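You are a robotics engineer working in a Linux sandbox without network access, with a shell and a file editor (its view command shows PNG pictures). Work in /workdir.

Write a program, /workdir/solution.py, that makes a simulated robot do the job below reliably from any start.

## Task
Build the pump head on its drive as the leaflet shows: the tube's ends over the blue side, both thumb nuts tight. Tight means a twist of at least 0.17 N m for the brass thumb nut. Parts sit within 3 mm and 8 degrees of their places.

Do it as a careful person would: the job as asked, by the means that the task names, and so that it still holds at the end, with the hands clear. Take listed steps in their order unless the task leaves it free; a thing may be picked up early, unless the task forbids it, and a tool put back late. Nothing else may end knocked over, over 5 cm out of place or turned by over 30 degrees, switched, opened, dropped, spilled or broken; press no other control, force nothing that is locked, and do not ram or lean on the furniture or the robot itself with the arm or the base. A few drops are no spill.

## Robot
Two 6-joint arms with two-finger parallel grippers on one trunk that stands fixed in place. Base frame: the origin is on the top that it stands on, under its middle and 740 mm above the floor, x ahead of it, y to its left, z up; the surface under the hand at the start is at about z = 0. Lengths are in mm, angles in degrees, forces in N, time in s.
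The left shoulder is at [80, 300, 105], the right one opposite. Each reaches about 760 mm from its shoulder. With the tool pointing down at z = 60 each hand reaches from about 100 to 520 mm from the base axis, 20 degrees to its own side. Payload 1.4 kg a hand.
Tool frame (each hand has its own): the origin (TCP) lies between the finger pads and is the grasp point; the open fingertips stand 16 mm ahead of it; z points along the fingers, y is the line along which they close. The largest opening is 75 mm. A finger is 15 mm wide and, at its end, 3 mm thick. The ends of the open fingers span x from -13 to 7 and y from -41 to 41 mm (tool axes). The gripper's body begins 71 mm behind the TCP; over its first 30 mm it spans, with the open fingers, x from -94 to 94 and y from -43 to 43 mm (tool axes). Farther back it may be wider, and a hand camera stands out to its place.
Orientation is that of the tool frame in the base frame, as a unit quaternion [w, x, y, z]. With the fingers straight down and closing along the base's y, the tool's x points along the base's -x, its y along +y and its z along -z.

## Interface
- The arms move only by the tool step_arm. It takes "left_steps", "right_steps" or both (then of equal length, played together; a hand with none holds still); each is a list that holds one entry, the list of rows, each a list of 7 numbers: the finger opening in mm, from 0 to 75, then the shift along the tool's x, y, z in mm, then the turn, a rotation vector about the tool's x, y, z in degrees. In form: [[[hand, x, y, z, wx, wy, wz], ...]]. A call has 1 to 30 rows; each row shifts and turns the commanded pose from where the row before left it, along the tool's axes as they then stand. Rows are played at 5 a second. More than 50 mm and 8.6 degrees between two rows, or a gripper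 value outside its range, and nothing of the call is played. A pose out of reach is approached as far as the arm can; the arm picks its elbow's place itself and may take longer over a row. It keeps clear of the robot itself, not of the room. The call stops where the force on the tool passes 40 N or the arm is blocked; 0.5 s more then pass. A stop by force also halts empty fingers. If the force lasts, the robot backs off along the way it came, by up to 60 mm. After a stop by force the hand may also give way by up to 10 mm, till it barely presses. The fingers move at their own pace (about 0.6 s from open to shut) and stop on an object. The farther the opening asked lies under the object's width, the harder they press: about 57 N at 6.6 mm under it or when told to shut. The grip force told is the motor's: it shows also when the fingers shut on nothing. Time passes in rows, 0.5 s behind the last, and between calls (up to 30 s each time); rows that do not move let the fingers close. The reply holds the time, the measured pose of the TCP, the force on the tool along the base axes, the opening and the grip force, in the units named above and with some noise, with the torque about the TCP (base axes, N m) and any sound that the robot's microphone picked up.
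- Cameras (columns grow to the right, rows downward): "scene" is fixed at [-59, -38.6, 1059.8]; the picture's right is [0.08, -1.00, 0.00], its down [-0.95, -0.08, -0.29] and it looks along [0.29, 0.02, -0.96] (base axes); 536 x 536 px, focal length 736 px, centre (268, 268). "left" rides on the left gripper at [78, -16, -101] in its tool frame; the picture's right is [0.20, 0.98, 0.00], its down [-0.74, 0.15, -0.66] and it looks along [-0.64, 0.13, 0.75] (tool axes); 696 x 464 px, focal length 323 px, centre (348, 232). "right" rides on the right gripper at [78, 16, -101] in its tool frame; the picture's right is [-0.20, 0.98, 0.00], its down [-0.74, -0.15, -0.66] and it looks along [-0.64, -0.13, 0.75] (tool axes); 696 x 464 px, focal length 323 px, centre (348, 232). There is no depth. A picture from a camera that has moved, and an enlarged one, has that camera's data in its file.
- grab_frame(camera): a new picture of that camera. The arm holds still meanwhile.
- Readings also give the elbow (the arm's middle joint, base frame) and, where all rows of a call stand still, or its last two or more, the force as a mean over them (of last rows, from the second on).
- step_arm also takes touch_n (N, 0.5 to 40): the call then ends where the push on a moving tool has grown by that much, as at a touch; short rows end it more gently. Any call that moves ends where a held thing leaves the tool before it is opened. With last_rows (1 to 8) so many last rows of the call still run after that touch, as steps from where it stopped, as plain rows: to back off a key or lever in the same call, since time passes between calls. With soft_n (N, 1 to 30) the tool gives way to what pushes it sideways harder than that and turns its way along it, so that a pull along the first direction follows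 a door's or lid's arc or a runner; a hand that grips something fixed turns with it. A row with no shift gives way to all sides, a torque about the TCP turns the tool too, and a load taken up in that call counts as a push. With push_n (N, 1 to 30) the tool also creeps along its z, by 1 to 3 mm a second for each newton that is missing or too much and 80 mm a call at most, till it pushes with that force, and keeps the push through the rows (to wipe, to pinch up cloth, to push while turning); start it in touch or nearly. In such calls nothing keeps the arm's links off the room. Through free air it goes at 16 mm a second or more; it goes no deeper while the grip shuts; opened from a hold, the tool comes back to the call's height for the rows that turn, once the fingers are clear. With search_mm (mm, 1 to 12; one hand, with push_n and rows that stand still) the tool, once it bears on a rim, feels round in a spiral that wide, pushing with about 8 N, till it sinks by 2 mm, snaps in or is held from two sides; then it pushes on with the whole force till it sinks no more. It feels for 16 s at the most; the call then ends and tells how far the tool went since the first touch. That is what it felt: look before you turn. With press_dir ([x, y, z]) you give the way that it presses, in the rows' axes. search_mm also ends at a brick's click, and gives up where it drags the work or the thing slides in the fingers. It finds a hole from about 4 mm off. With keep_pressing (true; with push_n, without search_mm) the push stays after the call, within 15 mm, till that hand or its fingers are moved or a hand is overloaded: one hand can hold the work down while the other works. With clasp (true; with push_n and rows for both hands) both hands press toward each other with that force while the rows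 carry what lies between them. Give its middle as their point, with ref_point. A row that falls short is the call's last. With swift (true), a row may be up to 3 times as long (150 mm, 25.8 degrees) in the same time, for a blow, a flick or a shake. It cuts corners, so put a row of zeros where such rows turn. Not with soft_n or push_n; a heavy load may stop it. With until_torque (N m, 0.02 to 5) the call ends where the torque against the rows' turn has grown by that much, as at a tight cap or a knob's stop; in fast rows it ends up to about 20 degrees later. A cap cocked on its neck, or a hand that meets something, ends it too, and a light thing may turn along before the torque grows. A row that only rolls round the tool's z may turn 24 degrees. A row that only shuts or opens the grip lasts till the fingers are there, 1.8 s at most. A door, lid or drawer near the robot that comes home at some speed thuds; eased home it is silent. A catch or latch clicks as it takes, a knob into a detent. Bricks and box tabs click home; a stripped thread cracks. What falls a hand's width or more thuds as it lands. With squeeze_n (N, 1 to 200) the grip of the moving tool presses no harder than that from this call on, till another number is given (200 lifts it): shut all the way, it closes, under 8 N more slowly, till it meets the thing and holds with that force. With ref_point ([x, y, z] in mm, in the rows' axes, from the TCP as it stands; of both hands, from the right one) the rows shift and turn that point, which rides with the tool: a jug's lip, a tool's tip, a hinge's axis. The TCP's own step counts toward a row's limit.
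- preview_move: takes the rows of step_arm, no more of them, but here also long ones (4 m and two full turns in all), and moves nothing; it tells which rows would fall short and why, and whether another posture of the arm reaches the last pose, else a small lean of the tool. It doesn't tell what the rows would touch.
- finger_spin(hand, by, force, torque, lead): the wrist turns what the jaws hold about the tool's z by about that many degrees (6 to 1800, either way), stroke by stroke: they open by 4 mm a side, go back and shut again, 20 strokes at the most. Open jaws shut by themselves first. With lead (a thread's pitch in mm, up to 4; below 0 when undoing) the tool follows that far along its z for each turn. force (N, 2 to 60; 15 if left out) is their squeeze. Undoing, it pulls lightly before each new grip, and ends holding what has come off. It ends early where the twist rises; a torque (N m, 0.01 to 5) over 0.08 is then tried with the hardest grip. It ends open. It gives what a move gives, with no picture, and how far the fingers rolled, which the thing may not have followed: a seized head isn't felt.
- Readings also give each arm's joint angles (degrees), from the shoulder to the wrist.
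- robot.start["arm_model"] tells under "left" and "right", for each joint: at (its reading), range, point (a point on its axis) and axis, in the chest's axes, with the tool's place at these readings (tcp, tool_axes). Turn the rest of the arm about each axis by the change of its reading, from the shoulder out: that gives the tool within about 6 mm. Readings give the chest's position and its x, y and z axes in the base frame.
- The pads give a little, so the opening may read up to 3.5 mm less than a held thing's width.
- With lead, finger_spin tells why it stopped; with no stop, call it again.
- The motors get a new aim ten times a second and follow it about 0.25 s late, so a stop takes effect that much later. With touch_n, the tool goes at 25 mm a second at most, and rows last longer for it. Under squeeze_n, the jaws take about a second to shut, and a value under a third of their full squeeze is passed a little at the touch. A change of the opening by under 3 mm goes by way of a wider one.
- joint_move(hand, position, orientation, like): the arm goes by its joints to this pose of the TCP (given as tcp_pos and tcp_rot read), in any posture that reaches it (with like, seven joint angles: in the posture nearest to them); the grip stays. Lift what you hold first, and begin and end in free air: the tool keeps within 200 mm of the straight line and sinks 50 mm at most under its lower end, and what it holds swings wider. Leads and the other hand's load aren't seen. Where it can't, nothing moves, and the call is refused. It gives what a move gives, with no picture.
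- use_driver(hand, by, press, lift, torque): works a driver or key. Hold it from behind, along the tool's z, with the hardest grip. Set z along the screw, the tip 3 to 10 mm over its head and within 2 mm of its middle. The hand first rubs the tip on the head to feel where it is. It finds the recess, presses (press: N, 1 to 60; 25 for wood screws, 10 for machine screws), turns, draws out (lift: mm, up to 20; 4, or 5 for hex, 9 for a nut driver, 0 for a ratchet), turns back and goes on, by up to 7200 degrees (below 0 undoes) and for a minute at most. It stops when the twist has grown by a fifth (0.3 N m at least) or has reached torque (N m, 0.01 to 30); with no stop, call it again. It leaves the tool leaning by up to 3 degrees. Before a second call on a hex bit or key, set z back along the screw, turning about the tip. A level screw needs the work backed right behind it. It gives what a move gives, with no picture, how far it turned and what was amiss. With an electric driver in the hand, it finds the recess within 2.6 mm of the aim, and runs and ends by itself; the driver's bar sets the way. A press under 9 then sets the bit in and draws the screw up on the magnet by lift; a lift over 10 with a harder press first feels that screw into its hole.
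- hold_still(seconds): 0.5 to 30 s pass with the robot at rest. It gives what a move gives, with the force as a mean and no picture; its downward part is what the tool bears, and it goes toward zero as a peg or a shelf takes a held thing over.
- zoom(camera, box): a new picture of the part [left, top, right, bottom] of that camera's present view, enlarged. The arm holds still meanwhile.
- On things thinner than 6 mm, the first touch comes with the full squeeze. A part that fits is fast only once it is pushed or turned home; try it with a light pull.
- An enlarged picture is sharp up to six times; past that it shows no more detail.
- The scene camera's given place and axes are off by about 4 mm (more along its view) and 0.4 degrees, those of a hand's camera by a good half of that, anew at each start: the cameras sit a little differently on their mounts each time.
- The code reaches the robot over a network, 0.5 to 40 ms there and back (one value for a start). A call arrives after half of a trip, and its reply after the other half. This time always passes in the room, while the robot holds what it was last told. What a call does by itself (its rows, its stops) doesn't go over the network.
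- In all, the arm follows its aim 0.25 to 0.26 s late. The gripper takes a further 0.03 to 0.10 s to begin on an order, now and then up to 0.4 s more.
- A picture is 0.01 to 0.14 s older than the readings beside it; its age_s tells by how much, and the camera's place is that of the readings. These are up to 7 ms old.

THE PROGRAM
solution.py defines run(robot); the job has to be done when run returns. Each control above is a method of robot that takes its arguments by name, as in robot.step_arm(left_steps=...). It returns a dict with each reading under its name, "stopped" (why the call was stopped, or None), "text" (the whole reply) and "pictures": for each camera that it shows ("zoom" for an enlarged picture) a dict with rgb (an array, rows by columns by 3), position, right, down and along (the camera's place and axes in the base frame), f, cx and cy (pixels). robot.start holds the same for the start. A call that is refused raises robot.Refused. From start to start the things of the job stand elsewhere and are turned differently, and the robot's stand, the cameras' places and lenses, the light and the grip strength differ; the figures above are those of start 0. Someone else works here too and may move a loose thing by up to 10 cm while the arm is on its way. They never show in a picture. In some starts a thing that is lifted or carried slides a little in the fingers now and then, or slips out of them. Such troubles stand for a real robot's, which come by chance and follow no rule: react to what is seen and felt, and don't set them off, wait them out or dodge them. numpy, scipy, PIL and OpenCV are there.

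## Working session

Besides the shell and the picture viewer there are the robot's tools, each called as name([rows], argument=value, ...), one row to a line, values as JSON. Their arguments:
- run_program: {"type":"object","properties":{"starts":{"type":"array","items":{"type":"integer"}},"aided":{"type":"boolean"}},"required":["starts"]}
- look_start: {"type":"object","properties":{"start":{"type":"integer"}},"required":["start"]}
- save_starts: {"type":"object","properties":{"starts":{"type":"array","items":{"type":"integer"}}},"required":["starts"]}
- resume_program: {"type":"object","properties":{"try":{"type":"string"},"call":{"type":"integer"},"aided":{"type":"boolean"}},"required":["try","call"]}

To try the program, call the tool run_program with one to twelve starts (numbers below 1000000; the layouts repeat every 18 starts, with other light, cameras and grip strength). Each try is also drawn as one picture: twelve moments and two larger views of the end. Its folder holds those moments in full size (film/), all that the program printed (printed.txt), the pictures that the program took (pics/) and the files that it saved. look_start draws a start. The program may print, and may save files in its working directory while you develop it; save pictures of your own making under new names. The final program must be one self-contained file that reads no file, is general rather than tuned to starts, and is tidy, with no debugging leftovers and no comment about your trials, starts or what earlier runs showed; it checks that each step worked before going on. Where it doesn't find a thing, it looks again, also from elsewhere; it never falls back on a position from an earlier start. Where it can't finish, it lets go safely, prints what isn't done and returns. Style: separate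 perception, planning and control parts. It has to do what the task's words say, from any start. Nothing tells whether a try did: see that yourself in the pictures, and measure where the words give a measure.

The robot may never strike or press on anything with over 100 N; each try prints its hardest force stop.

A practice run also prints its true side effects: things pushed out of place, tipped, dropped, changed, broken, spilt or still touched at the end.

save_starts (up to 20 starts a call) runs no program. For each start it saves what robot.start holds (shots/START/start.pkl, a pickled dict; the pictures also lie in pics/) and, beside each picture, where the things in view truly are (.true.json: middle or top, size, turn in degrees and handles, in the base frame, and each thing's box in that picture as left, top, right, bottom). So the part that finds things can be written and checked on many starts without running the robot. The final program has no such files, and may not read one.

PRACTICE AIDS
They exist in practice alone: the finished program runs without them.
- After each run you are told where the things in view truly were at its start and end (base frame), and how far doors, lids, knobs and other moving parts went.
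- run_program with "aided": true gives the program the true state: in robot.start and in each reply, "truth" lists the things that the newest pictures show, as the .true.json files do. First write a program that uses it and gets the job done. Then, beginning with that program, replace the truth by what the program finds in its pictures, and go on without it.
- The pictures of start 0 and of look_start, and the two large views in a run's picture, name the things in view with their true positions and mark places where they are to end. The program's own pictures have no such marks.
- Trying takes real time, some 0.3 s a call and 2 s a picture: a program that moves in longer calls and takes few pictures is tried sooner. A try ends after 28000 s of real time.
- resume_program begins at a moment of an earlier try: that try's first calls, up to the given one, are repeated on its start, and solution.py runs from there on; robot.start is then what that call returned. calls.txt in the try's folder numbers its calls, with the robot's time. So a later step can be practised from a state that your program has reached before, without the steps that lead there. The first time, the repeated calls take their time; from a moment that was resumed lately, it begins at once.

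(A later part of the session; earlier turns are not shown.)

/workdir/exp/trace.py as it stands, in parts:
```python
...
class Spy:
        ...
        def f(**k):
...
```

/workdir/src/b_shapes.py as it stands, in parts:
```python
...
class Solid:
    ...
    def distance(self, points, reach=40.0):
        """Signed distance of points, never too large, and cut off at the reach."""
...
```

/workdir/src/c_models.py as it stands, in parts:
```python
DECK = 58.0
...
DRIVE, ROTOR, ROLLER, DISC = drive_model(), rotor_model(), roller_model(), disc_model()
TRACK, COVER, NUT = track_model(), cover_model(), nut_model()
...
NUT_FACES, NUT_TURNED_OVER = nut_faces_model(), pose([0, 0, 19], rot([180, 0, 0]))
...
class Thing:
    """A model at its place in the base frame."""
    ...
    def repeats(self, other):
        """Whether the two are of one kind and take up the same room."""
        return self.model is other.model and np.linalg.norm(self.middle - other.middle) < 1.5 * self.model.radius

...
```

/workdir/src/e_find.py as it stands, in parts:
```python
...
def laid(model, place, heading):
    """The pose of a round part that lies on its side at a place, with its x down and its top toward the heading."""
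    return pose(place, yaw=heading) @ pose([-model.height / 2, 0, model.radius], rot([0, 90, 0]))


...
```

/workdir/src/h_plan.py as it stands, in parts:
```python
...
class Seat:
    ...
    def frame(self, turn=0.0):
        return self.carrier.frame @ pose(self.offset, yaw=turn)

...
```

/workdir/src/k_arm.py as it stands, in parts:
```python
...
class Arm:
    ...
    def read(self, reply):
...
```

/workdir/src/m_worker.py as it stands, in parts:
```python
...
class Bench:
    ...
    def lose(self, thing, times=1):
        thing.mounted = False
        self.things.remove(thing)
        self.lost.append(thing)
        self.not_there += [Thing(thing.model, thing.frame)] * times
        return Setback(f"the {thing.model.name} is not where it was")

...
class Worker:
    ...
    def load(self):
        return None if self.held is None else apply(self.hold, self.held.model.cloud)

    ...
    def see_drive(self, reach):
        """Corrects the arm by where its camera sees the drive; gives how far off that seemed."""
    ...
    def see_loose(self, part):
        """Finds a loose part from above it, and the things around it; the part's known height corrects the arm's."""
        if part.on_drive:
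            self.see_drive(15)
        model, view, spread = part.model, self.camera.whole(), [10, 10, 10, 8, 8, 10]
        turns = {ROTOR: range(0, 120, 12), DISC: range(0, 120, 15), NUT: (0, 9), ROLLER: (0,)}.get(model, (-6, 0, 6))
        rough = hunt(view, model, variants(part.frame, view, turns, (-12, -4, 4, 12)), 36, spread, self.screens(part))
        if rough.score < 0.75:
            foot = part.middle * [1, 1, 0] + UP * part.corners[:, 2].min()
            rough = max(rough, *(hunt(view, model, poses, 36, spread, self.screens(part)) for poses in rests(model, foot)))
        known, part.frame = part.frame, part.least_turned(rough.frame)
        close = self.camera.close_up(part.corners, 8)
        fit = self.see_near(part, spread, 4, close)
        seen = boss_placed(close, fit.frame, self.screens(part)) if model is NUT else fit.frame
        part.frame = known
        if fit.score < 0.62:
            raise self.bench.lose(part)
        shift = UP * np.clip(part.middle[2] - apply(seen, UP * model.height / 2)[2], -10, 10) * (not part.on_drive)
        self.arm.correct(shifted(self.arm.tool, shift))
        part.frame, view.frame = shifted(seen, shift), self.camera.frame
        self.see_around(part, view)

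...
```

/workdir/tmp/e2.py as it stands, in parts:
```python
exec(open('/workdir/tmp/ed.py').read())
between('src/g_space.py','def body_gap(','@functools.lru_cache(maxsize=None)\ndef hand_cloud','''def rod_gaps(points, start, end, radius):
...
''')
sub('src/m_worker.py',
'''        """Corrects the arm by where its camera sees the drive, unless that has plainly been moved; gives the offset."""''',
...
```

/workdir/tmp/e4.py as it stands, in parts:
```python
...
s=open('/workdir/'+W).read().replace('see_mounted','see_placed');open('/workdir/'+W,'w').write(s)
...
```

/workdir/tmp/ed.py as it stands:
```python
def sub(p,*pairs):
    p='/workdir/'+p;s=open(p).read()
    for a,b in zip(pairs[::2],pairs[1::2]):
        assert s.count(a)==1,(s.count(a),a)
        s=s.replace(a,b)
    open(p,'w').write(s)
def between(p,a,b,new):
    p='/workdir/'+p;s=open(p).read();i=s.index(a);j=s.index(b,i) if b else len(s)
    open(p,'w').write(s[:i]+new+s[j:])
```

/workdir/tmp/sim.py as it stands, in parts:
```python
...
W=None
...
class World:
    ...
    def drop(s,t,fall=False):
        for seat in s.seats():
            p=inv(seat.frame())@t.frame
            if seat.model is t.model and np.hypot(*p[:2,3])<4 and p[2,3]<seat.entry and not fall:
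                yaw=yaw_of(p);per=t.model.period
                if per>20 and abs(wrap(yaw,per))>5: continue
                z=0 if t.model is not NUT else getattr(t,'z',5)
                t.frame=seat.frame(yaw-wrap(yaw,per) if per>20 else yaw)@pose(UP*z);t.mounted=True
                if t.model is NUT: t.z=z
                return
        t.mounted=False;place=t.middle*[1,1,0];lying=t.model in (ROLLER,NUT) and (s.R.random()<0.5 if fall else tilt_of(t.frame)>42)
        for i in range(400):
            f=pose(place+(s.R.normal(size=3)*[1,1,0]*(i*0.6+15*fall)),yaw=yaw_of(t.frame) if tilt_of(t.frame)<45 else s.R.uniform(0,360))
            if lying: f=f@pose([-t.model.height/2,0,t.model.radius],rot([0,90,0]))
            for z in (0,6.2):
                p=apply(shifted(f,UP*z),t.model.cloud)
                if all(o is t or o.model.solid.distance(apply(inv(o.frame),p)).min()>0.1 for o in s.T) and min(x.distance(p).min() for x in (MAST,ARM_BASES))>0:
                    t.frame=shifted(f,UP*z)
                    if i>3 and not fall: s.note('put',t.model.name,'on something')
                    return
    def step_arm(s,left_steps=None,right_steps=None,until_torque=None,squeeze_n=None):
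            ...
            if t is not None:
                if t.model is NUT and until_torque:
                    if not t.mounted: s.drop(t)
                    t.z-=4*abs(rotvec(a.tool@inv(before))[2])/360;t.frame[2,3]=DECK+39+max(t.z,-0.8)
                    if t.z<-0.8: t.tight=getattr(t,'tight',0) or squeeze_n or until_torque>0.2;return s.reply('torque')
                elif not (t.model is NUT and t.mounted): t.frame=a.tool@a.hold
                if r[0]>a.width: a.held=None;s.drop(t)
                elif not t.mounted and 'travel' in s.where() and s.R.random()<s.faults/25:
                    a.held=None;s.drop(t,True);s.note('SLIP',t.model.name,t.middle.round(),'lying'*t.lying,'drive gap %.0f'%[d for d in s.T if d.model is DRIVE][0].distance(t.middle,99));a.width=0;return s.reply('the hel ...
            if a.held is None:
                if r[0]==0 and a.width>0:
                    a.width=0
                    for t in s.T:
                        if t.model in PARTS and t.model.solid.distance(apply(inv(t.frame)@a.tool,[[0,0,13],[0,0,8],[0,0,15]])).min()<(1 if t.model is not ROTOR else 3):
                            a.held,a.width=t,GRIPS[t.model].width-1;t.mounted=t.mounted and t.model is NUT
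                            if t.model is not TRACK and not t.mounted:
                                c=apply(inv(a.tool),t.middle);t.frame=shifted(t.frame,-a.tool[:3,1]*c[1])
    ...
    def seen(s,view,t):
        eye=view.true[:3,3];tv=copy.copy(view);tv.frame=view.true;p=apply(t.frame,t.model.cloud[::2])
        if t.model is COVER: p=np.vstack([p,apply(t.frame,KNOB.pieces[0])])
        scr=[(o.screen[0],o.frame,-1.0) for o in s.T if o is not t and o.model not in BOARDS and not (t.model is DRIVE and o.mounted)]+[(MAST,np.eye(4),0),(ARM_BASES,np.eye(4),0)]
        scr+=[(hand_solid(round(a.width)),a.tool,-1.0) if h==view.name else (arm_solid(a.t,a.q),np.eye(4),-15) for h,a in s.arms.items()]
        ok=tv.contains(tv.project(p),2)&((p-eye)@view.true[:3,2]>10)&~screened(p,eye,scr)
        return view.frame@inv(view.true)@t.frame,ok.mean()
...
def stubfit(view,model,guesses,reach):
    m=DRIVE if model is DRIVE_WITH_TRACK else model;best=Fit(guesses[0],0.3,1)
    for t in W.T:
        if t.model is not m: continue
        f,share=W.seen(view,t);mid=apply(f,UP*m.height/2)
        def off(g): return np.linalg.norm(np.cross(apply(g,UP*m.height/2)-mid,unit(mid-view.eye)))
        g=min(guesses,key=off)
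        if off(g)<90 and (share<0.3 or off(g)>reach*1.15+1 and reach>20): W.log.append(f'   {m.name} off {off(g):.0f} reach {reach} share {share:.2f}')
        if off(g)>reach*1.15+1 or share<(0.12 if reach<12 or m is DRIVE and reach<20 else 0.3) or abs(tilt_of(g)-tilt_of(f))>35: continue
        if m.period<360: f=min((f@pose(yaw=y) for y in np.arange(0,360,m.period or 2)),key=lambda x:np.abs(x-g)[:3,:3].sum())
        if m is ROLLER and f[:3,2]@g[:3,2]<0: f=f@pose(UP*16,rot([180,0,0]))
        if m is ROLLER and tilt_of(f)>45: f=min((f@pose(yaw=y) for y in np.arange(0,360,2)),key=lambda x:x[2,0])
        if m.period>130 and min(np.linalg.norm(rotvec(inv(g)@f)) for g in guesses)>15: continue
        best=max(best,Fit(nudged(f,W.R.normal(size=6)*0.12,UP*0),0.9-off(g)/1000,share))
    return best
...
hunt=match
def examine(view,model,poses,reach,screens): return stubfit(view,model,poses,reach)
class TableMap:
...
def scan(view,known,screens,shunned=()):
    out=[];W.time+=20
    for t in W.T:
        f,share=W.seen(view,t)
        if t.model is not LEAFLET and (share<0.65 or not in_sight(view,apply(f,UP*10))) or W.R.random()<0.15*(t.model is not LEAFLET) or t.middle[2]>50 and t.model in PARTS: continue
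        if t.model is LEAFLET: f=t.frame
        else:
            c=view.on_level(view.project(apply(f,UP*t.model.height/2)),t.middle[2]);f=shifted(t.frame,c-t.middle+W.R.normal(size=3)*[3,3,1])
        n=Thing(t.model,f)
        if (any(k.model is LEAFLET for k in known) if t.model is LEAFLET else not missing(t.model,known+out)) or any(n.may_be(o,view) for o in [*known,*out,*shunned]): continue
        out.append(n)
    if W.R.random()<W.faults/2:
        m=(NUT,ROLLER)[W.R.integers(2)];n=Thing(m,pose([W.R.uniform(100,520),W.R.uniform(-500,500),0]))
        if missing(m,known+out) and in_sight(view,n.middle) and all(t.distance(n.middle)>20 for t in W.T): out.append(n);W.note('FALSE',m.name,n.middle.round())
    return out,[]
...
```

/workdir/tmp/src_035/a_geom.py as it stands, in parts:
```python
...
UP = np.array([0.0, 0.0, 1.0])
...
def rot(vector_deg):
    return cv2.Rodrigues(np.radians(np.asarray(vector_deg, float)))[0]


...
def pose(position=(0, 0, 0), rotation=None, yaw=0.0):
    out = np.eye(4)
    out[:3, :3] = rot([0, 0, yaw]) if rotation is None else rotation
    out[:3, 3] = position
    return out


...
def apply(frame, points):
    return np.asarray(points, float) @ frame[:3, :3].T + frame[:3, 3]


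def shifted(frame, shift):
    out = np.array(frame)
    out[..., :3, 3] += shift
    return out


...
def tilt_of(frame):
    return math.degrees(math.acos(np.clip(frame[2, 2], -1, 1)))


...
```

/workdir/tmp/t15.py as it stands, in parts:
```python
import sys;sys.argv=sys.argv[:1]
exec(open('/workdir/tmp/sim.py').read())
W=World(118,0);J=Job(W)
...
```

```bash
cd /workdir
cat > tmp/e3.py <<'E'
exec(open('/workdir/tmp/ed.py').read())
sub('src/m_worker.py','''        if fit.score < 0.62:
            raise self.bench.lose(part)
''','''        if fit.score < 0.62 or any(thing.mounted and thing.repeats(Thing(model, seen)) for thing in self.bench.things):
            raise self.bench.lose(part)
''')
sub('tmp/sim.py','def examine(view,model,poses,reach,screens): return stubfit(view,model,poses,reach)',
'''def examine(view,model,poses,reach,screens,askew=False): return stubfit(view,model,poses,reach)
def boss_placed(view,frame,screens):
    t=min((t for t in W.T if t.model is NUT),key=lambda t:np.linalg.norm(W.seen(view,t)[0][:3,3]-frame[:3,3]))
    return frame if W.seen(view,t)[0][:3,2]@frame[:3,2]>0 else frame@NUT_TURNED_OVER
def find_fallen(view,model,built,screens):
    W.time+=20
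    return [Thing(model,f) for t in W.T if t.model is model and t.on_drive and not t.mounted for f,share in [W.seen(view,t)] if share>0.5][:1]''',
'''        f,share=W.seen(view,t);mid=apply(f,UP*m.height/2)
''','''        f,share=W.seen(view,t)
        if m is NUT and f[:3,2]@guesses[0][:3,2]<-0.7: f=f@NUT_TURNED_OVER
        mid=apply(f,UP*m.height/2)
''',
'''        t.mounted=False;place=t.middle*[1,1,0];lying=t.model in (ROLLER,NUT) and (s.R.random()<0.5 if fall else tilt_of(t.frame)>42)
''','''        t.mounted=False;place=t.middle*[1,1,0];lying=t.model in (ROLLER,NUT) and (s.R.random()<0.4 if fall else 42<tilt_of(t.frame)<138)
        over=t.model is NUT and not lying and (s.R.random()<0.6 if fall else tilt_of(t.frame)>90)
        drive=[d for d in s.T if d.model is DRIVE][0];ondrive=fall and t.model in (ROLLER,NUT,ROTOR,DISC) and (drive.distance(place+UP*20)<0 or s.R.random()<0.25)
        if ondrive and drive.distance(place+UP*20)>0: place=drive.middle*[1,1,0]
''',
'''            for z in (0,6.2):
                p=apply(shifted(f,UP*z),t.model.cloud)
''','''            if lying and not fall: f=laid(t.model,place+s.R.normal(size=3)*[1,1,0]*i*0.6,np.degrees(np.arctan2(t.frame[1,2],t.frame[0,2])))
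            if over: f=f@pose(UP*15,rot([180,0,0]))
            for z in (DECK+.3,DECK+39.3)[:1+any(c.model is COVER and c.mounted for c in s.T)] if ondrive and i<300 else (0,6.2):
                if z>20 and (drive.distance(apply(f,UP*t.model.height/2)*[1,1,0]+UP*20)>-6 or z>70 and not any(c.model is COVER and c.distance(f[:3,3]*[1,1,0]+UP*(z-2.5))<0 for c in s.T)): continue
                p=apply(shifted(f,UP*z),t.model.cloud)
''',
"'lying'*t.lying,","'tilt %.0f'%tilt_of(t.frame),",
'''n=Thing(t.model,f)
''','''n=Thing(t.model,f@NUT_TURNED_OVER if t.model is NUT and tilt_of(f)>135 else f)
''')
E
python3 tmp/e3.py; export OMP_NUM_THREADS=1 OPENBLAS_NUM_THREADS=1; time python3 tmp/sim.py -f 1 0 1 2 3 4 5 6 7 8 9 10 11 12 13 14 15 16 17
```

```text
< truncated: earlier output is in /tmp/bash_jobs.1000/852ba856d8f1/stdout >
 SLIP disc [206. 133.   4.] tilt 0 drive gap 99; SLIP disc [208. -34.  62.] tilt 0 drive gap 4; SLIP disc [201. -12.  62.] tilt 0 drive gap 4; SLIP disc [207. -18.  62.] tilt 0 drive gap 4 [hand-roller pick 3] [hand-roller pick/lift 2]
3 ok 2063s cpu 114  MOVED roller [509. 223.   8.]; SLIP rotor [340.  63.  74.] tilt 0 drive gap 15; SLIP roller [293.  35.  66.] tilt 0 drive gap 8; ! the roller is not where it was @pick x2; SLIP roller [147. 196.  10.] tilt 90 drive gap 94; SLIP roller [325.  21.  66.] tilt 0 drive gap 8; SLIP roller [340.  53.  66.] tilt 0 drive gap 8; SLIP roller [365.  57.  66.] tilt 0 drive gap 8; FALSE roller [ 138. -138.    8.]; SLIP roller [231.  86.  10.] tilt 90 drive gap 19; SLIP roller [120. -87.  10.] tilt 90 drive gap 99; SLIP roller [292.  28.  66.] tilt 0 drive gap 8 [hand-drive pick 6] [hand-drive pick/lift 3]
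2 FAILED 1317s cpu 177 Not done: nuts and all after it, because the drive is not where it was. SLIP rotor [205. 434.  16.] tilt 0 drive gap 99; SLIP rotor [344. 157.  74.] tilt 0 drive gap 8; SLIP roller [372. 183.  68.] tilt 90 drive gap 9; SLIP roller [414. 250.   8.] tilt 0 drive gap 63; SLIP roller [177. 187.  10.] tilt 90 drive gap 93; SLIP roller [235.  64.   9.] tilt 90 drive gap 61; SLIP roller [203.  -4.   8.] tilt 0 drive gap 99; SLIP roller [76. 40.  8.] tilt 0 drive gap 99; SLIP roller [111.  12.   8.] tilt 0 drive gap 99; ! the roller cannot be brought to its seat as it is held @enter; ! the nut cannot be grasped as it lies @pick; SLIP nut [304.  53.  12.] tilt 90 drive gap 42 [hand-rotor board pick 2] [hand-rotor board pick/lift 2]
5 FAILED 1312s cpu 61 Not done: rollers and all after it, because no roller can be found. MOVED roller [ -4. 122.   8.]; SLIP rotor [339. 127.  74.] tilt 0 drive gap 15; SLIP rotor [339. 112.  74.] tilt 0 drive gap 15; ! the roller is not where it was @pick x4; SLIP roller [91. -8. 10.] tilt 90 drive gap 99; ! the roller cannot be grasped as it lies @pick; ! the roller is not where it was @; ! the roller is out of reach @; FALSE roller [298. -32.   8.]; FALSE roller [ 173. -337.    8.]; FALSE roller [ 137. -423.    8.]; ! no roller can be found @ [hand-drive pick 5] [hand-drive pick/lift 2] [hand-drive enter 4]
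6 ok 1699s cpu 77  FALSE roller [381. -63.   8.]; SLIP rotor [350. 110.  15.] tilt 0 drive gap 99; MOVED roller [408. 274.   8.]; ! the roller is not where it was @pick; SLIP roller [222. 134.  68.] tilt 90 drive gap 9; SLIP roller [198. 131.  66.] tilt 0 drive gap 8; SLIP disc [339. 218.   4.] tilt 0 drive gap 99; SLIP disc [329. 219.   4.] tilt 0 drive gap 99; SLIP cover [ 251. -363.   12.] tilt 0 drive gap 99; SLIP cover [ 285. -302.   18.] tilt 0 drive gap 99; ! no cover can be found @; SLIP cover [ 325. -107.   18.] tilt 0 drive gap 99 [table pick 2] [hand-roller enter 2] [cover-nut pick/lift 4]
4 FAILED 2174s cpu 160 Not done: nuts and all after it, because the nut is not where it was. SLIP roller [409.  10.   8.] tilt 0 drive gap 99; SLIP roller [439.  -4.  10.] tilt 90 drive gap 99; FALSE roller [408. 364.   8.]; ! the roller is not where it was @pick; SLIP roller [279. -16.  10.] tilt 90 drive gap 62; SLIP roller [196.   9.   8.] tilt 0 drive gap 66; SLIP track [  74. -511.   17.] tilt 0 drive gap 99; SLIP nut [ 167. -116.  109.] tilt 90 drive gap 44; SLIP nut [159. -95.  70.] tilt 90 drive gap 12; SLIP nut [ 176. -117.  109.] tilt 90 drive gap 44; MOVED nut [ 203. -206.   12.]; FALSE nut [156. 341.   8.] [hand-cover pick 5] [hand-disc pick 2] [hand-cover pick/lift 2]
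7 ok 1366s cpu 57  SLIP rotor [293. 177.  74.] tilt 0 drive gap 15; SLIP roller [343. 146.  68.] tilt 90 drive gap 9; SLIP roller [179.  -6.   8.] tilt 0 drive gap 99; SLIP track [ 259. -160.   23.] tilt 0 drive gap 99; SLIP track [318. -77.  23.] tilt 0 drive gap 99; SLIP track [430.  93.  17.] tilt 0 drive gap 69; SLIP cover [ 400. -189.   18.] tilt 0 drive gap 99; SLIP cover [343.  45.  18.] tilt 0 drive gap 34; MOVED nut [476.  52.   8.] [cover-drive pick/lift 4]
Still running in the background as job /tmp/bash_jobs.1000/852ba856d8f1 (pid 10917).
```

```bash
sleep 240; cut -c1-200 /tmp/bash_jobs.1000/852ba856d8f1/stdout; cd /workdir; tail -40 tmp/simlog/2.txt | cut -c1-200
```

```text
0 ok 1759s cpu 106  SLIP roller [103.  87.   9.] tilt 90 drive gap 67; SLIP roller [148.  12.   8.] tilt 0 drive gap 17; MOVED cover [ 411. -233.   18.]; SLIP track [ 191. -149.   23.] tilt 0 drive ga
1 FAILED 2314s cpu 168 Not done: nuts and all after it, because the drive is not where it was. FALSE roller [104. -46.   8.]; SLIP roller [268.   7.  68.] tilt 90 drive gap 9; SLIP roller [215. -38.  
3 ok 2063s cpu 114  MOVED roller [509. 223.   8.]; SLIP rotor [340.  63.  74.] tilt 0 drive gap 15; SLIP roller [293.  35.  66.] tilt 0 drive gap 8; ! the roller is not where it was @pick x2; SLIP rol
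2 FAILED 1317s cpu 177 Not done: nuts and all after it, because the drive is not where it was. SLIP rotor [205. 434.  16.] tilt 0 drive gap 99; SLIP rotor [344. 157.  74.] tilt 0 drive gap 8; SLIP rol
5 FAILED 1312s cpu 61 Not done: rollers and all after it, because no roller can be found. MOVED roller [ -4. 122.   8.]; SLIP rotor [339. 127.  74.] tilt 0 drive gap 15; SLIP rotor [339. 112.  74.] ti
6 ok 1699s cpu 77  FALSE roller [381. -63.   8.]; SLIP rotor [350. 110.  15.] tilt 0 drive gap 99; MOVED roller [408. 274.   8.]; ! the roller is not where it was @pick; SLIP roller [222. 134.  68.] t
4 FAILED 2174s cpu 160 Not done: nuts and all after it, because the nut is not where it was. SLIP roller [409.  10.   8.] tilt 0 drive gap 99; SLIP roller [439.  -4.  10.] tilt 90 drive gap 99; FALSE 
7 ok 1366s cpu 57  SLIP rotor [293. 177.  74.] tilt 0 drive gap 15; SLIP roller [343. 146.  68.] tilt 90 drive gap 9; SLIP roller [179.  -6.   8.] tilt 0 drive gap 99; SLIP track [ 259. -160.   23.] t
8 FAILED 1710s cpu 149 Not done: nuts and all after it, because the left arm was stopped on its way: the held thing left the tool. MOVED track [ 177. -467.   23.]; SLIP nut [ 181. -229.    7.] tilt 18
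9 ok 2118s cpu 120  SLIP rotor [298. 156.  16.] tilt 0 drive gap 99; ! the drive is not where it was @ x2; SLIP rotor [319.  52.  16.] tilt 0 drive gap 25; SLIP roller [342.  18.   8.] tilt 0 drive ga
10 FAILED 1972s cpu 95 Not done: rollers and all after it, because the left arm was stopped on its way: the held thing left the tool. FALSE roller [ 312. -437.    8.]; SLIP rotor [382. 289.  15.] tilt
12 ok 870s cpu 48  SLIP rotor [412. 354.  15.] tilt 0 drive gap 99; SLIP rotor [382.  68.  74.] tilt 0 drive gap 15; SLIP track [ 379. -218.   23.] tilt 0 drive gap 99; SLIP cover [248.   7.  11.] til
11 ok 2095s cpu 156  FALSE roller [ 400. -103.    8.]; SLIP rotor [430. 282.  15.] tilt 0 drive gap 99; ! the roller is not where it was @pick; SLIP roller [272.  38.  68.] tilt 90 drive gap 9; SLIP r
13 ok 875s cpu 37  SLIP rotor [371.  98.  74.] tilt 0 drive gap 15; SLIP roller [371. 142.  68.] tilt 90 drive gap 9; SLIP roller [317.  99.  66.] tilt 0 drive gap 8; SLIP roller [203. 102.   8.] tilt
14 ok 1073s cpu 49  FALSE nut [ 343. -264.    8.]; SLIP rotor [ 350. -125.   74.] tilt 0 drive gap 15; SLIP rotor [ 346. -151.   74.] tilt 0 drive gap 15; SLIP roller [ 179. -118.    8.] tilt 0 drive 
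16 FAILED 614s cpu 65 Not done: nuts and all after it, because the right arm was stopped on its way: the held thing left the tool. SLIP rotor [427. -59.  16.] tilt 0 drive gap 44; SLIP track [ 288. -4
15 ok 1330s cpu 103  SLIP roller [235. -51.  66.] tilt 0 drive gap 8; SLIP track [ 290. -257.   23.] tilt 0 drive gap 99; SLIP nut [236. -36. 105.] tilt 180 drive gap 19; MOVED nut [ 254. -114.    8.]
17 FAILED 2457s cpu 143 Not done: nuts and all after it, because the right arm was stopped on its way: the held thing left the tool. SLIP rotor [300. 189.  16.] tilt 0 drive gap 99; SLIP rotor [360.  
   drive off 1 reach 15 share 0.08
   drive off 1 reach 45 share 0.08
   drive off 1 reach 110 share 0.08
1266 ## ! the drive is not where it was @pick
1266 l get_clear 
1268 r get_clear 
1269 l travel [ 29. -12. 116.  32.  95.   3.] -> [ -8. -28. 100.  82.  90.   0.] [230. 316. 236.]
1273 r meet_drive 
1273 r travel [ -8. -27.  99.  82.  90.  -0.] -> [56. 41. 37. 82. 89. 38.] [300. 103. 180.]
1278 r pick nut [373.41 127.92 112.31] yaw 72.3 tilt 179.82 -> Spot [110.  15.   0.]
1278 r travel [55. 40. 38. 82. 90. 38.] -> [ 62.  47.  35.  72. 124.  46.] [365. 127. 164.]
   drive off 0 reach 15 share 0.09
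   drive off 0 reach 45 share 0.09
   drive off 0 reach 110 share 0.09
1280 ## ! the drive is not where it was @pick
1280 l get_clear 
1282 r get_clear 
1284 r travel [ 61.  46.  36.  72. 124.  45.] -> [ -8. -28. 100.  82.  90.   0.] [ 230. -321.  236.]
1290 l meet_drive 
1290 l travel [ -8. -27. 101.  82.  90.   0.] -> [ 31.   7.  82.  84.  90. -37.] [321. 173. 190.]
1293 l pick nut [373.41 127.92 112.31] yaw 72.3 tilt 179.82 -> Spot [155.  15.   0.]
1293 l travel [ 31.   6.  83.  84.  90. -37.] -> [ 38.  -5. 107.  43. 119.  35.] [365. 127. 164.]
   drive off 0 reach 15 share 0.10
   drive off 0 reach 45 share 0.10
   drive off 0 reach 110 share 0.10
1297 ## ! the drive is not where it was @pick
1297 l get_clear 
1299 r get_clear 
1300 l travel [ 37.  -4. 106.  44. 119.  35.] -> [ -8. -28. 100.  82.  90.   0.] [230. 316. 237.]
1304 l meet_drive 
1304 l travel [ -8. -27. 101.  82.  90.   0.] -> [ 31.   7.  82.  84.  90. -37.] [321. 173. 190.]
1308 l pick nut [373.41 127.92 112.31] yaw 72.3 tilt 179.82 -> Spot [95. 60.  0.]
1308 l travel [ 31.   6.  83.  84.  90. -37.] -> [ 20.  -7. 113.  37.  70. -27.] [369. 135. 150.]
   drive off 1 reach 15 share 0.09
   drive off 1 reach 45 share 0.09
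   drive off 1 reach 110 share 0.09
1311 ## ! the drive is not where it was @pick
1311 l get_clear 
1313 r get_clear 
1315 l travel [ 21.  -8. 112.  37.  70. -27.] -> [ -8. -28. 100.  82.  90.   0.] [229. 316. 237.]
```

```bash
cd /workdir; cat > tmp/e4.py <<'E'
exec(open('/workdir/tmp/ed.py').read())
sub('src/m_worker.py','''        if part.on_drive:
            self.see_drive(15)
        model, view''','''        model, view''',' * (not part.on_drive)','')
E
python3 tmp/e4.py; grep -v travel tmp/simlog/4.txt | tail -42 | cut -c1-150; echo; grep -v travel tmp/simlog/5.txt | tail -70 | head -45| cut -c1-150
```

```text
844 ## hit hand-disc 2
846 ## hit hand-cover 2
848 l put_down 
851 ## SLIP nut [ 176. -117.  109.] tilt 90 drive gap 44
852 l get_clear 
854 r get_clear 
859  search ['nut']
974 ## put nut on something
974 ## MOVED nut [ 203. -206.   12.]
1042 ## FALSE nut [156. 341.   8.]
1043 l meet_drive 
1045 l pick nut [156.45 341.1    0.  ] yaw 0.0 tilt 0.00 -> Spot [95. 75.  0.]
1050 ## ! the nut is not where it was @pick
1050 l get_clear 
1052 r get_clear 
1057  search ['nut']
1428 r meet_drive 
1454 l meet_drive 
1479 ## ! no nut can be found @
1479 l get_clear 
1481 r get_clear 
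1487  search ['nut']
1536 ## FALSE nut [145. 241.   8.]
1542 l meet_drive 
1548 l pick nut [144.97 240.64   0.  ] yaw 0.0 tilt 0.00 -> Spot [95. 75.  0.]
1554 ## ! the nut is not where it was @pick
1554 l get_clear 
1555 r get_clear 
1560  search ['nut']
1790 ## FALSE nut [442. 348.   8.]
1791 l meet_drive 
1797 l pick nut [441.58 347.59   0.  ] yaw 0.0 tilt 0.00 -> Spot [95. 75.  0.]
1801 ## ! the nut is not where it was @pick
1801 l get_clear 
1803 r get_clear 
1808  search ['nut']
2156 ## FALSE nut [464. 259.   8.]
2156 l meet_drive 
2163 l pick nut [463.61 258.9    0.  ] yaw 0.0 tilt 0.00 -> Spot [95. 75.  0.]
2168 ## ! the nut is not where it was @pick
2168 l get_clear 
2170 r get_clear 

   roller off 77 reach 4.5 share 0.00
   roller off 67 reach 4.5 share 0.00
   roller off 55 reach 4.5 share 0.00
   roller off 52 reach 3.0 share 0.00
   roller off 53 reach 3.0 share 0.00
   roller off 53 reach 3.0 share 0.00
   roller off 54 reach 3.0 share 0.00
   roller off 54 reach 3.0 share 0.00
   roller off 55 reach 3.0 share 0.00
   roller off 56 reach 3.0 share 0.00
   roller off 56 reach 3.0 share 0.00
   roller off 57 reach 3.0 share 0.00
328 r enter 
345 r pick roller [ 75.08 123.55  -1.71] yaw 147.1 tilt 0.00 -> Seat [305.  83.  65.]
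   roller off 55 reach 36 share 1.00
   roller off 69 reach 36 share 1.00
   roller off 59 reach 36 share 1.00
   roller off 74 reach 36 share 1.00
   roller off 59 reach 36 share 1.00
   roller off 74 reach 36 share 1.00
349 ## ! the roller is not where it was @pick
349 l get_clear 
351 r get_clear 
358 r meet_drive 
362 r pick roller [143.96 160.04  -0.08] yaw -64.0 tilt 0.00 -> Seat [306.  83.  65.]
373 r enter 
389  search ['roller']
409 r pick roller [ -7.23 123.77  -1.68] yaw 147.1 tilt 0.00 -> Seat [282.  63.  66.]
424 r enter 
426 ## SLIP roller [91. -8. 10.] tilt 90 drive gap 99
427 l get_clear 
429 r get_clear 
434  search ['roller']
456 r meet_drive 
460 r pick roller [ 89.73 -10.18   9.08] yaw 58.0 tilt 90.00 -> Spot [110.   0.   0.]
463 ## ! the roller cannot be grasped as it lies @pick
463 l get_clear 
464 r get_clear 
470 ## ! the roller is not where it was @
470 ## ! the roller is out of reach @
470 l get_clear 
472 r get_clear 
474  search ['roller']
650 ## FALSE roller [298. -32.   8.]
651 l meet_drive 
```

```bash
cd /workdir; export OMP_NUM_THREADS=1 OPENBLAS_NUM_THREADS=1; (python3 tmp/sim.py -f 0.25 $(seq 100 139) > tmp/sim_a.txt 2>&1 &) ; grep -n "fasten\|SETBACK\|stopped\|search\| pick\|plan ->" runs/035_start81/trace.txt | sed -n '20,60p' | cut -c1-190; python3 -c "
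import pickle
for r in ('035_start81','035_start77','035_start72'):
  d=pickle.load(open(f'runs/{r}/states.pkl','rb'));print(r,[s['call'] for s in d['states']])"; ls runs | tail -20
```

```text
586: 334   434s     !! stopped step_arm stopped in row 1 (right hand): the held thing left the tool; the commanded pose is now the measured one
592: 340   442s  fasten (seat[-54.   0.  97.])
596: 340   442s    plan -> (right nut[222.6 -162.7 5.0] y-0.6 t4.0 seat[-54.   0.  97.]) cpu 72
604: 344   446s   r pick (nut[222.6 -162.7 5.0] y-0.6 t4.0 seat[-54.   0.  97.])
732: 453   688s     !! stopped step_arm stopped in row 14 (right hand): the torque grew by the amount asked; the commanded pose is now the measured one
749: 473   734s     !! stopped step_arm stopped in row 14 (right hand): the torque grew by the amount asked; the commanded pose is now the measured one
760: 481   746s     !! stopped step_arm stopped in row 6 (right hand): the torque grew by the amount asked; the commanded pose is now the measured one
771: 489   754s     !! stopped step_arm stopped in row 3 (right hand): the torque grew by the amount asked; the commanded pose is now the measured one
782: 494   758s  fasten (seat[54.  0. 97.])
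784: 494   758s      search ((nut) 16)
790: 504   758s    plan -> (right nut[333.8 21.1 5.6] y8.9 t2.2 seat[54.  0. 97.]) cpu 84
791: 504   758s   r pick (nut[333.8 21.1 5.6] y8.9 t2.2 seat[54.  0. 97.])
809: 510   769s     SETBACK in pick the nut is not where it was
817: 517   779s  fasten (seat[54.  0. 97.])
819: 517   779s      search ((nut) 16)
825: 523   785s    plan -> (right nut[328.9 -5.6 -1.0] y3.6 t3.3 seat[54.  0. 97.]) cpu 90
834: 528   793s   r pick (nut[328.9 -5.6 -1.0] y3.6 t3.3 seat[54.  0. 97.])
907: 570   856s     SETBACK in see_placed the nut is not where it was
915: 577   867s  fasten (seat[54.  0. 97.])
917: 577   867s      search ((nut) 16)
955: 682   956s     SETBACK in plan no nut can be found
962: 688   962s  fasten (seat[54.  0. 97.])
964: 688   962s      search ((nut) 16)
1007: 795  1060s    plan -> (right nut[150.1 -200.0 3.3] y-3.9 t2.2 seat[54.  0. 97.]) cpu 145
1015: 799  1064s   r pick (nut[150.1 -200.0 3.3] y-3.9 t2.2 seat[54.  0. 97.])
1026: 802  1069s     SETBACK in see_loose the nut is not where it was
1033: 808  1086s  fasten (seat[54.  0. 97.])
1035: 808  1086s      search ((nut) 16)
1074: 914  1172s     SETBACK in plan no nut can be found
1081: 920  1180s  fasten (seat[54.  0. 97.])
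1083: 920  1180s      search ((nut) 16)
1123:1028  1268s     SETBACK in plan no nut can be found
1130:1034  1276s  fasten (seat[54.  0. 97.])
1132:1034  1276s      search ((nut) 16)
1172:1140  1358s     SETBACK in plan no nut can be found
035_start81 [41, 95, 131, 172, 206, 243, 282, 320, 494]
035_start77 [19, 56]
035_start72 [19, 62, 100, 142, 201, 243, 284, 321, 464, 615]
030_start66
030_start69
030_start70
030_start71
031_start66
032_start69
033_start66
034_start69
035_start72
035_start73
035_start74
035_start76
035_start77
035_start81
035_start82
035_start83
035_start84
035_start85
035_start86
035_start89
```

```bash
cd /workdir; for f in $(grep -l "left the tool" runs/0{21,30,35}*/trace.txt); do echo == $f; grep -B7 -A1 "!! stopped.*left the tool" $f | cut -c1-170; done; cat tmp/sum.sh; cat tmp/fits.py
```

```text
== runs/021_start39/trace.txt
  39    64s       refine rotor s0.85 v1.0 pic39 moved [-0.  -0.5 -0.4  0.  -0.  -0.1]
  40    66s     >> step_arm ['time: 65.5', "left hand out of reach, approached as far as the arm can: row 3 (row 3: the arm would meet the robot's body; short by 7.0 mm a
  41    66s     >> step_arm ['time: 66.2', "left hand out of reach, approached as far as the arm can: row 1 (row 1: the arm would meet the robot's body; short by 6.0 mm a
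  42    67s     >> step_arm ['time: 67.0', "left hand out of reach, approached as far as the arm can: row 1 (row 1: the arm would meet the robot's body; short by 7.0 mm a
  43    68s     >> step_arm ['time: 67.7', "left hand out of reach, approached as far as the arm can: row 1 (row 1: the arm would meet the robot's body; short by 7.0 mm a
  43    68s     l settle -> miss [5.12 1.76 9.81] rot [-0.57 -2.   -0.46]
  44    68s     >> step_arm ['time: 68.4', "left hand out of reach, approached as far as the arm can: row 1 (row 1: the arm would meet the robot's body; short by 3.0 mm a
  46    72s     !! stopped step_arm stopped in row 8 (left hand): the held thing left the tool; the commanded pose is now the measured one
  47    72s     SETBACK in see_held the rotor is not in the hand as it should be
== runs/030_start56/trace.txt
 221   276s   r get_clear ()
 223   277s   r put_down ((spot[425.0 -360.0 0.0] y0.0 t0.0 spot[125.0 75.0 0.0] y0.0 t0.0 spot[230.0 -360.0 0.0] y0.0 t0.0))
 223   277s     SETBACK in travel there is no free way
 223   277s  recover ()
 223   277s   l get_clear ()
 225   279s   r get_clear ()
 227   280s   r put_down ((spot[425.0 -360.0 0.0] y0.0 t0.0 spot[125.0 75.0 0.0] y0.0 t0.0 spot[230.0 -360.0 0.0] y0.0 t0.0))
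 228   283s     !! stopped step_arm stopped in row 10 (right hand): the held thing left the tool; the commanded pose is now the measured one
 228   283s     SETBACK in travel the right arm was stopped on its way: stopped in row 10 (right hand): the held thing left the tool; the commanded pose is now the measur
== runs/030_start64/trace.txt
 269   331s     l lower -> 1.7
 271   334s     l slide -> miss [ 0.8  -0.63 -8.95] F [-0.4, 0.3, -1.9] T [-0.04, -0.02, -0.01]
 272   334s       refine track s0.70 v0.8 pic272 moved [-1.6  0.7 -0.1 -0.  -0.1 -0.7]
 272   334s       hunt track s0.72 v0.8 pic272 moved [-1.4  0.9 -0.3 -0.1 -0.2 -0.8]
 272   334s     l see_held -> hold [  8.3  -38.65  43.26] axis [-14.7    0.58 -55.38] width 12.3
 272   334s   l insert (seat[ 0.  0. 58.])
 272   334s     l enter (seat[ 0.  0. 58.])
 273   337s       !! stopped step_arm stopped in row 12 (left hand): the held thing left the tool; the commanded pose is now the measured one
 273   337s       SETBACK in travel the left arm was stopped on its way: stopped in row 12 (left hand): the held thing left the tool; the commanded pose is now the measur
--
 304   367s     r lower -> -1.5
 306   370s     r slide -> miss [ -2.53  -4.4  -15.36] F [0.8, -0.6, -2.6] T [-0.03, 0.01, 0.01]
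 307   370s       refine track s0.71 v0.9 pic307 moved [-0.5 -1.5  0.3 -0.2  0.   0.7]
 307   370s       hunt track s0.72 v0.9 pic307 moved [-0.5 -1.6  0.3 -0.1  0.   0.8]
 307   370s     r see_held -> hold [16.62 38.27 36.95] axis [-28.8   -0.2  -49.54] width 12.7
 307   370s   r insert (seat[ 0.  0. 58.])
 307   370s     r enter (seat[ 0.  0. 58.])
 308   372s       !! stopped step_arm stopped in row 9 (right hand): the held thing left the tool; the commanded pose is now the measured one
 308   372s       SETBACK in travel the right arm was stopped on its way: stopped in row 9 (right hand): the held thing left the tool; the commanded pose is now the measu
== runs/035_start81/trace.txt
 329   429s     r settle -> miss [-0.53  0.26  1.68] rot [ 0.72 -0.28 -0.23]
 330   431s     r slide -> miss [0.37 0.73 0.69] F [0.5, 0.0, 0.8] T [-0.04, 0.05, 0.01]
 330   431s     r lower -> 0.7
 332   433s     r slide -> miss [ 0.43  0.47 -6.25] F [-2.1, -1.0, -0.6] T [0.0, 0.01, -0.02]
 333   433s     SETBACK in see_held the nut is not in the hand as it should be
 333   433s  recover ()
 333   433s   l get_clear ()
 334   434s     !! stopped step_arm stopped in row 1 (right hand): the held thing left the tool; the commanded pose is now the measured one
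 335   435s   r get_clear ()
== runs/035_start83/trace.txt
 455   699s       refine nut s0.55 v0.7 pic455 moved [-0.3  0.5 -0.9  2.9  0.8 -4.9]
 455   699s       refine nut s0.91 v0.7 pic455 moved [-0.6  1.  -0.4 -0.3  0.1  5.9]
 455   699s       refine nut s0.91 v0.7 pic455 moved [-0.5  1.1 -0.4 -0.3  0.1  1.4]
 455   699s       refine nut s0.91 v0.7 pic455 moved [-0.4  1.1 -0.4 -0.3  0.1 -3. ]
 455   699s     r see_held -> hold [-0.89 -0.08 17.05] axis [  0.99   0.36 -57.29] width 23.4
 455   699s   r start_nut (seat[54.  0. 97.])
 455   699s     r enter (seat[54.  0. 97.])
 456   704s       !! stopped step_arm stopped in row 23 (right hand): the held thing left the tool; the commanded pose is now the measured one
 456   704s       >> step_arm ['time: 704.5', "right joints allow a turn about the tool's z of: [180.0, -60.0]", 'heard: thud', 'stopped in row 23 (right hand): the held 
#!/bin/bash
# usage: sum.sh run  -> condensed trace
grep -v -E "choose|settle|slide|lower|hunt|refine|match|see_drive|examine|see_held|travel|turned|twist|  plan \(|insert|enter \(|release|jump" runs/$1/trace.txt | cut -c1-${2:-170}
# usage: fits.py run:call,call,... [run:call...] [scale]
exec(open('/workdir/tmp/dev.py').read())
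ALL={m.name:m for m in (*BOARDS,*PARTS,DRIVE,LEAFLET,FINGERTIPS)}
def path(run): return run if '/' in run else 'runs/'+run.replace('_','_start') if 'start' not in run else 'runs/'+run
def view_of(run,call,cam=None,balance=1):
    run=path(run)
    if '021_' in run: call-=sum(int(l.split()[0])<=call for l in open(run+'/trace.txt') if 'REFUSED' in l)
    cs=[int(l.split()[0]) for l in open(run+'/calls.txt') if l.split()[-1] in ('zoom','grab_frame')]
    fs=sorted((f for f in glob.glob(f'{run}/pics/*.png') if '/000_' not in f),key=lambda f:int(f.split('/')[-1].split('_')[0]))
    if len(fs)<len(cs):
        import os
        if os.path.exists(run+'/offset'): cs=[c-int(open(run+'/offset').read()) for c in cs[-len(fs):]]
    f=fs[cs.index(call)][:-4]
    return View(load(f),balance,cam)
def entries(run): return pickle.load(open(path(run)+'/fits.pkl','rb'))
def scr(e): return [(Solid(p),f,g) for p,f,g in e['screens']]
def model_of(e): return DRIVE_WITH_TRACK if e.get('track') else ALL[e['model']]
def entry(run,call,model=None):
    e=[e for e in entries(run) if e['call']==call and model in (None,e['model'])][-1]
    return e,view_of(run,call,e['cam'],e['balance'])
def scan_view(run,call):
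    d=pickle.load(open(f'{path(run)}/scan{call}.pkl','rb'))
    v=View(dict(rgb=cv2.imread(f'{path(run)}/scan{call}.jpg')[...,::-1],f=d['f'],cx=d['centre'][0],cy=d['centre'][1]),frame=d['frame'],doubt=d['doubt'])
    known=[Thing(ALL[n],f) for n,f,m in d['known']]
    for t,(n,f,m) in zip(known,d['known']): t.mounted=m
    return v,known,scr(d)
if __name__=='__main__' and len(sys.argv)>1 and ':' in sys.argv[1]:
    ims=[];scale=None
    for a in sys.argv[1:]:
        if ':' not in a: scale=float(a);continue
        run,calls=a.split(':');L=entries(run)
        for c in map(int,calls.split(',')):
            es={}
            for e in L:
                if e['call']==c:
                    k=e['model']+str(np.round(e['guess'][:2,3]/30))
                    if k not in es or e['score']>=es[k]['score']: es[k]=e
            if not es: v=view_of(run,c);im=draw(v,[])
            else:
                e=list(es.values())[0];v=view_of(run,c,e['cam'],e['balance'])
                im=None
                for e in es.values():
                    v.frame=e['cam'];im=draw(v,[(model_of(e),e['frame'],scr(e))],1,im)
            cv2.putText(im,f'{run} {c}',(5,20),0,.7,(255,255,0),2);ims.append(im)
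    sheet(ims,2 if len(ims)<7 else 3,'tmp/a.png',scale)
```

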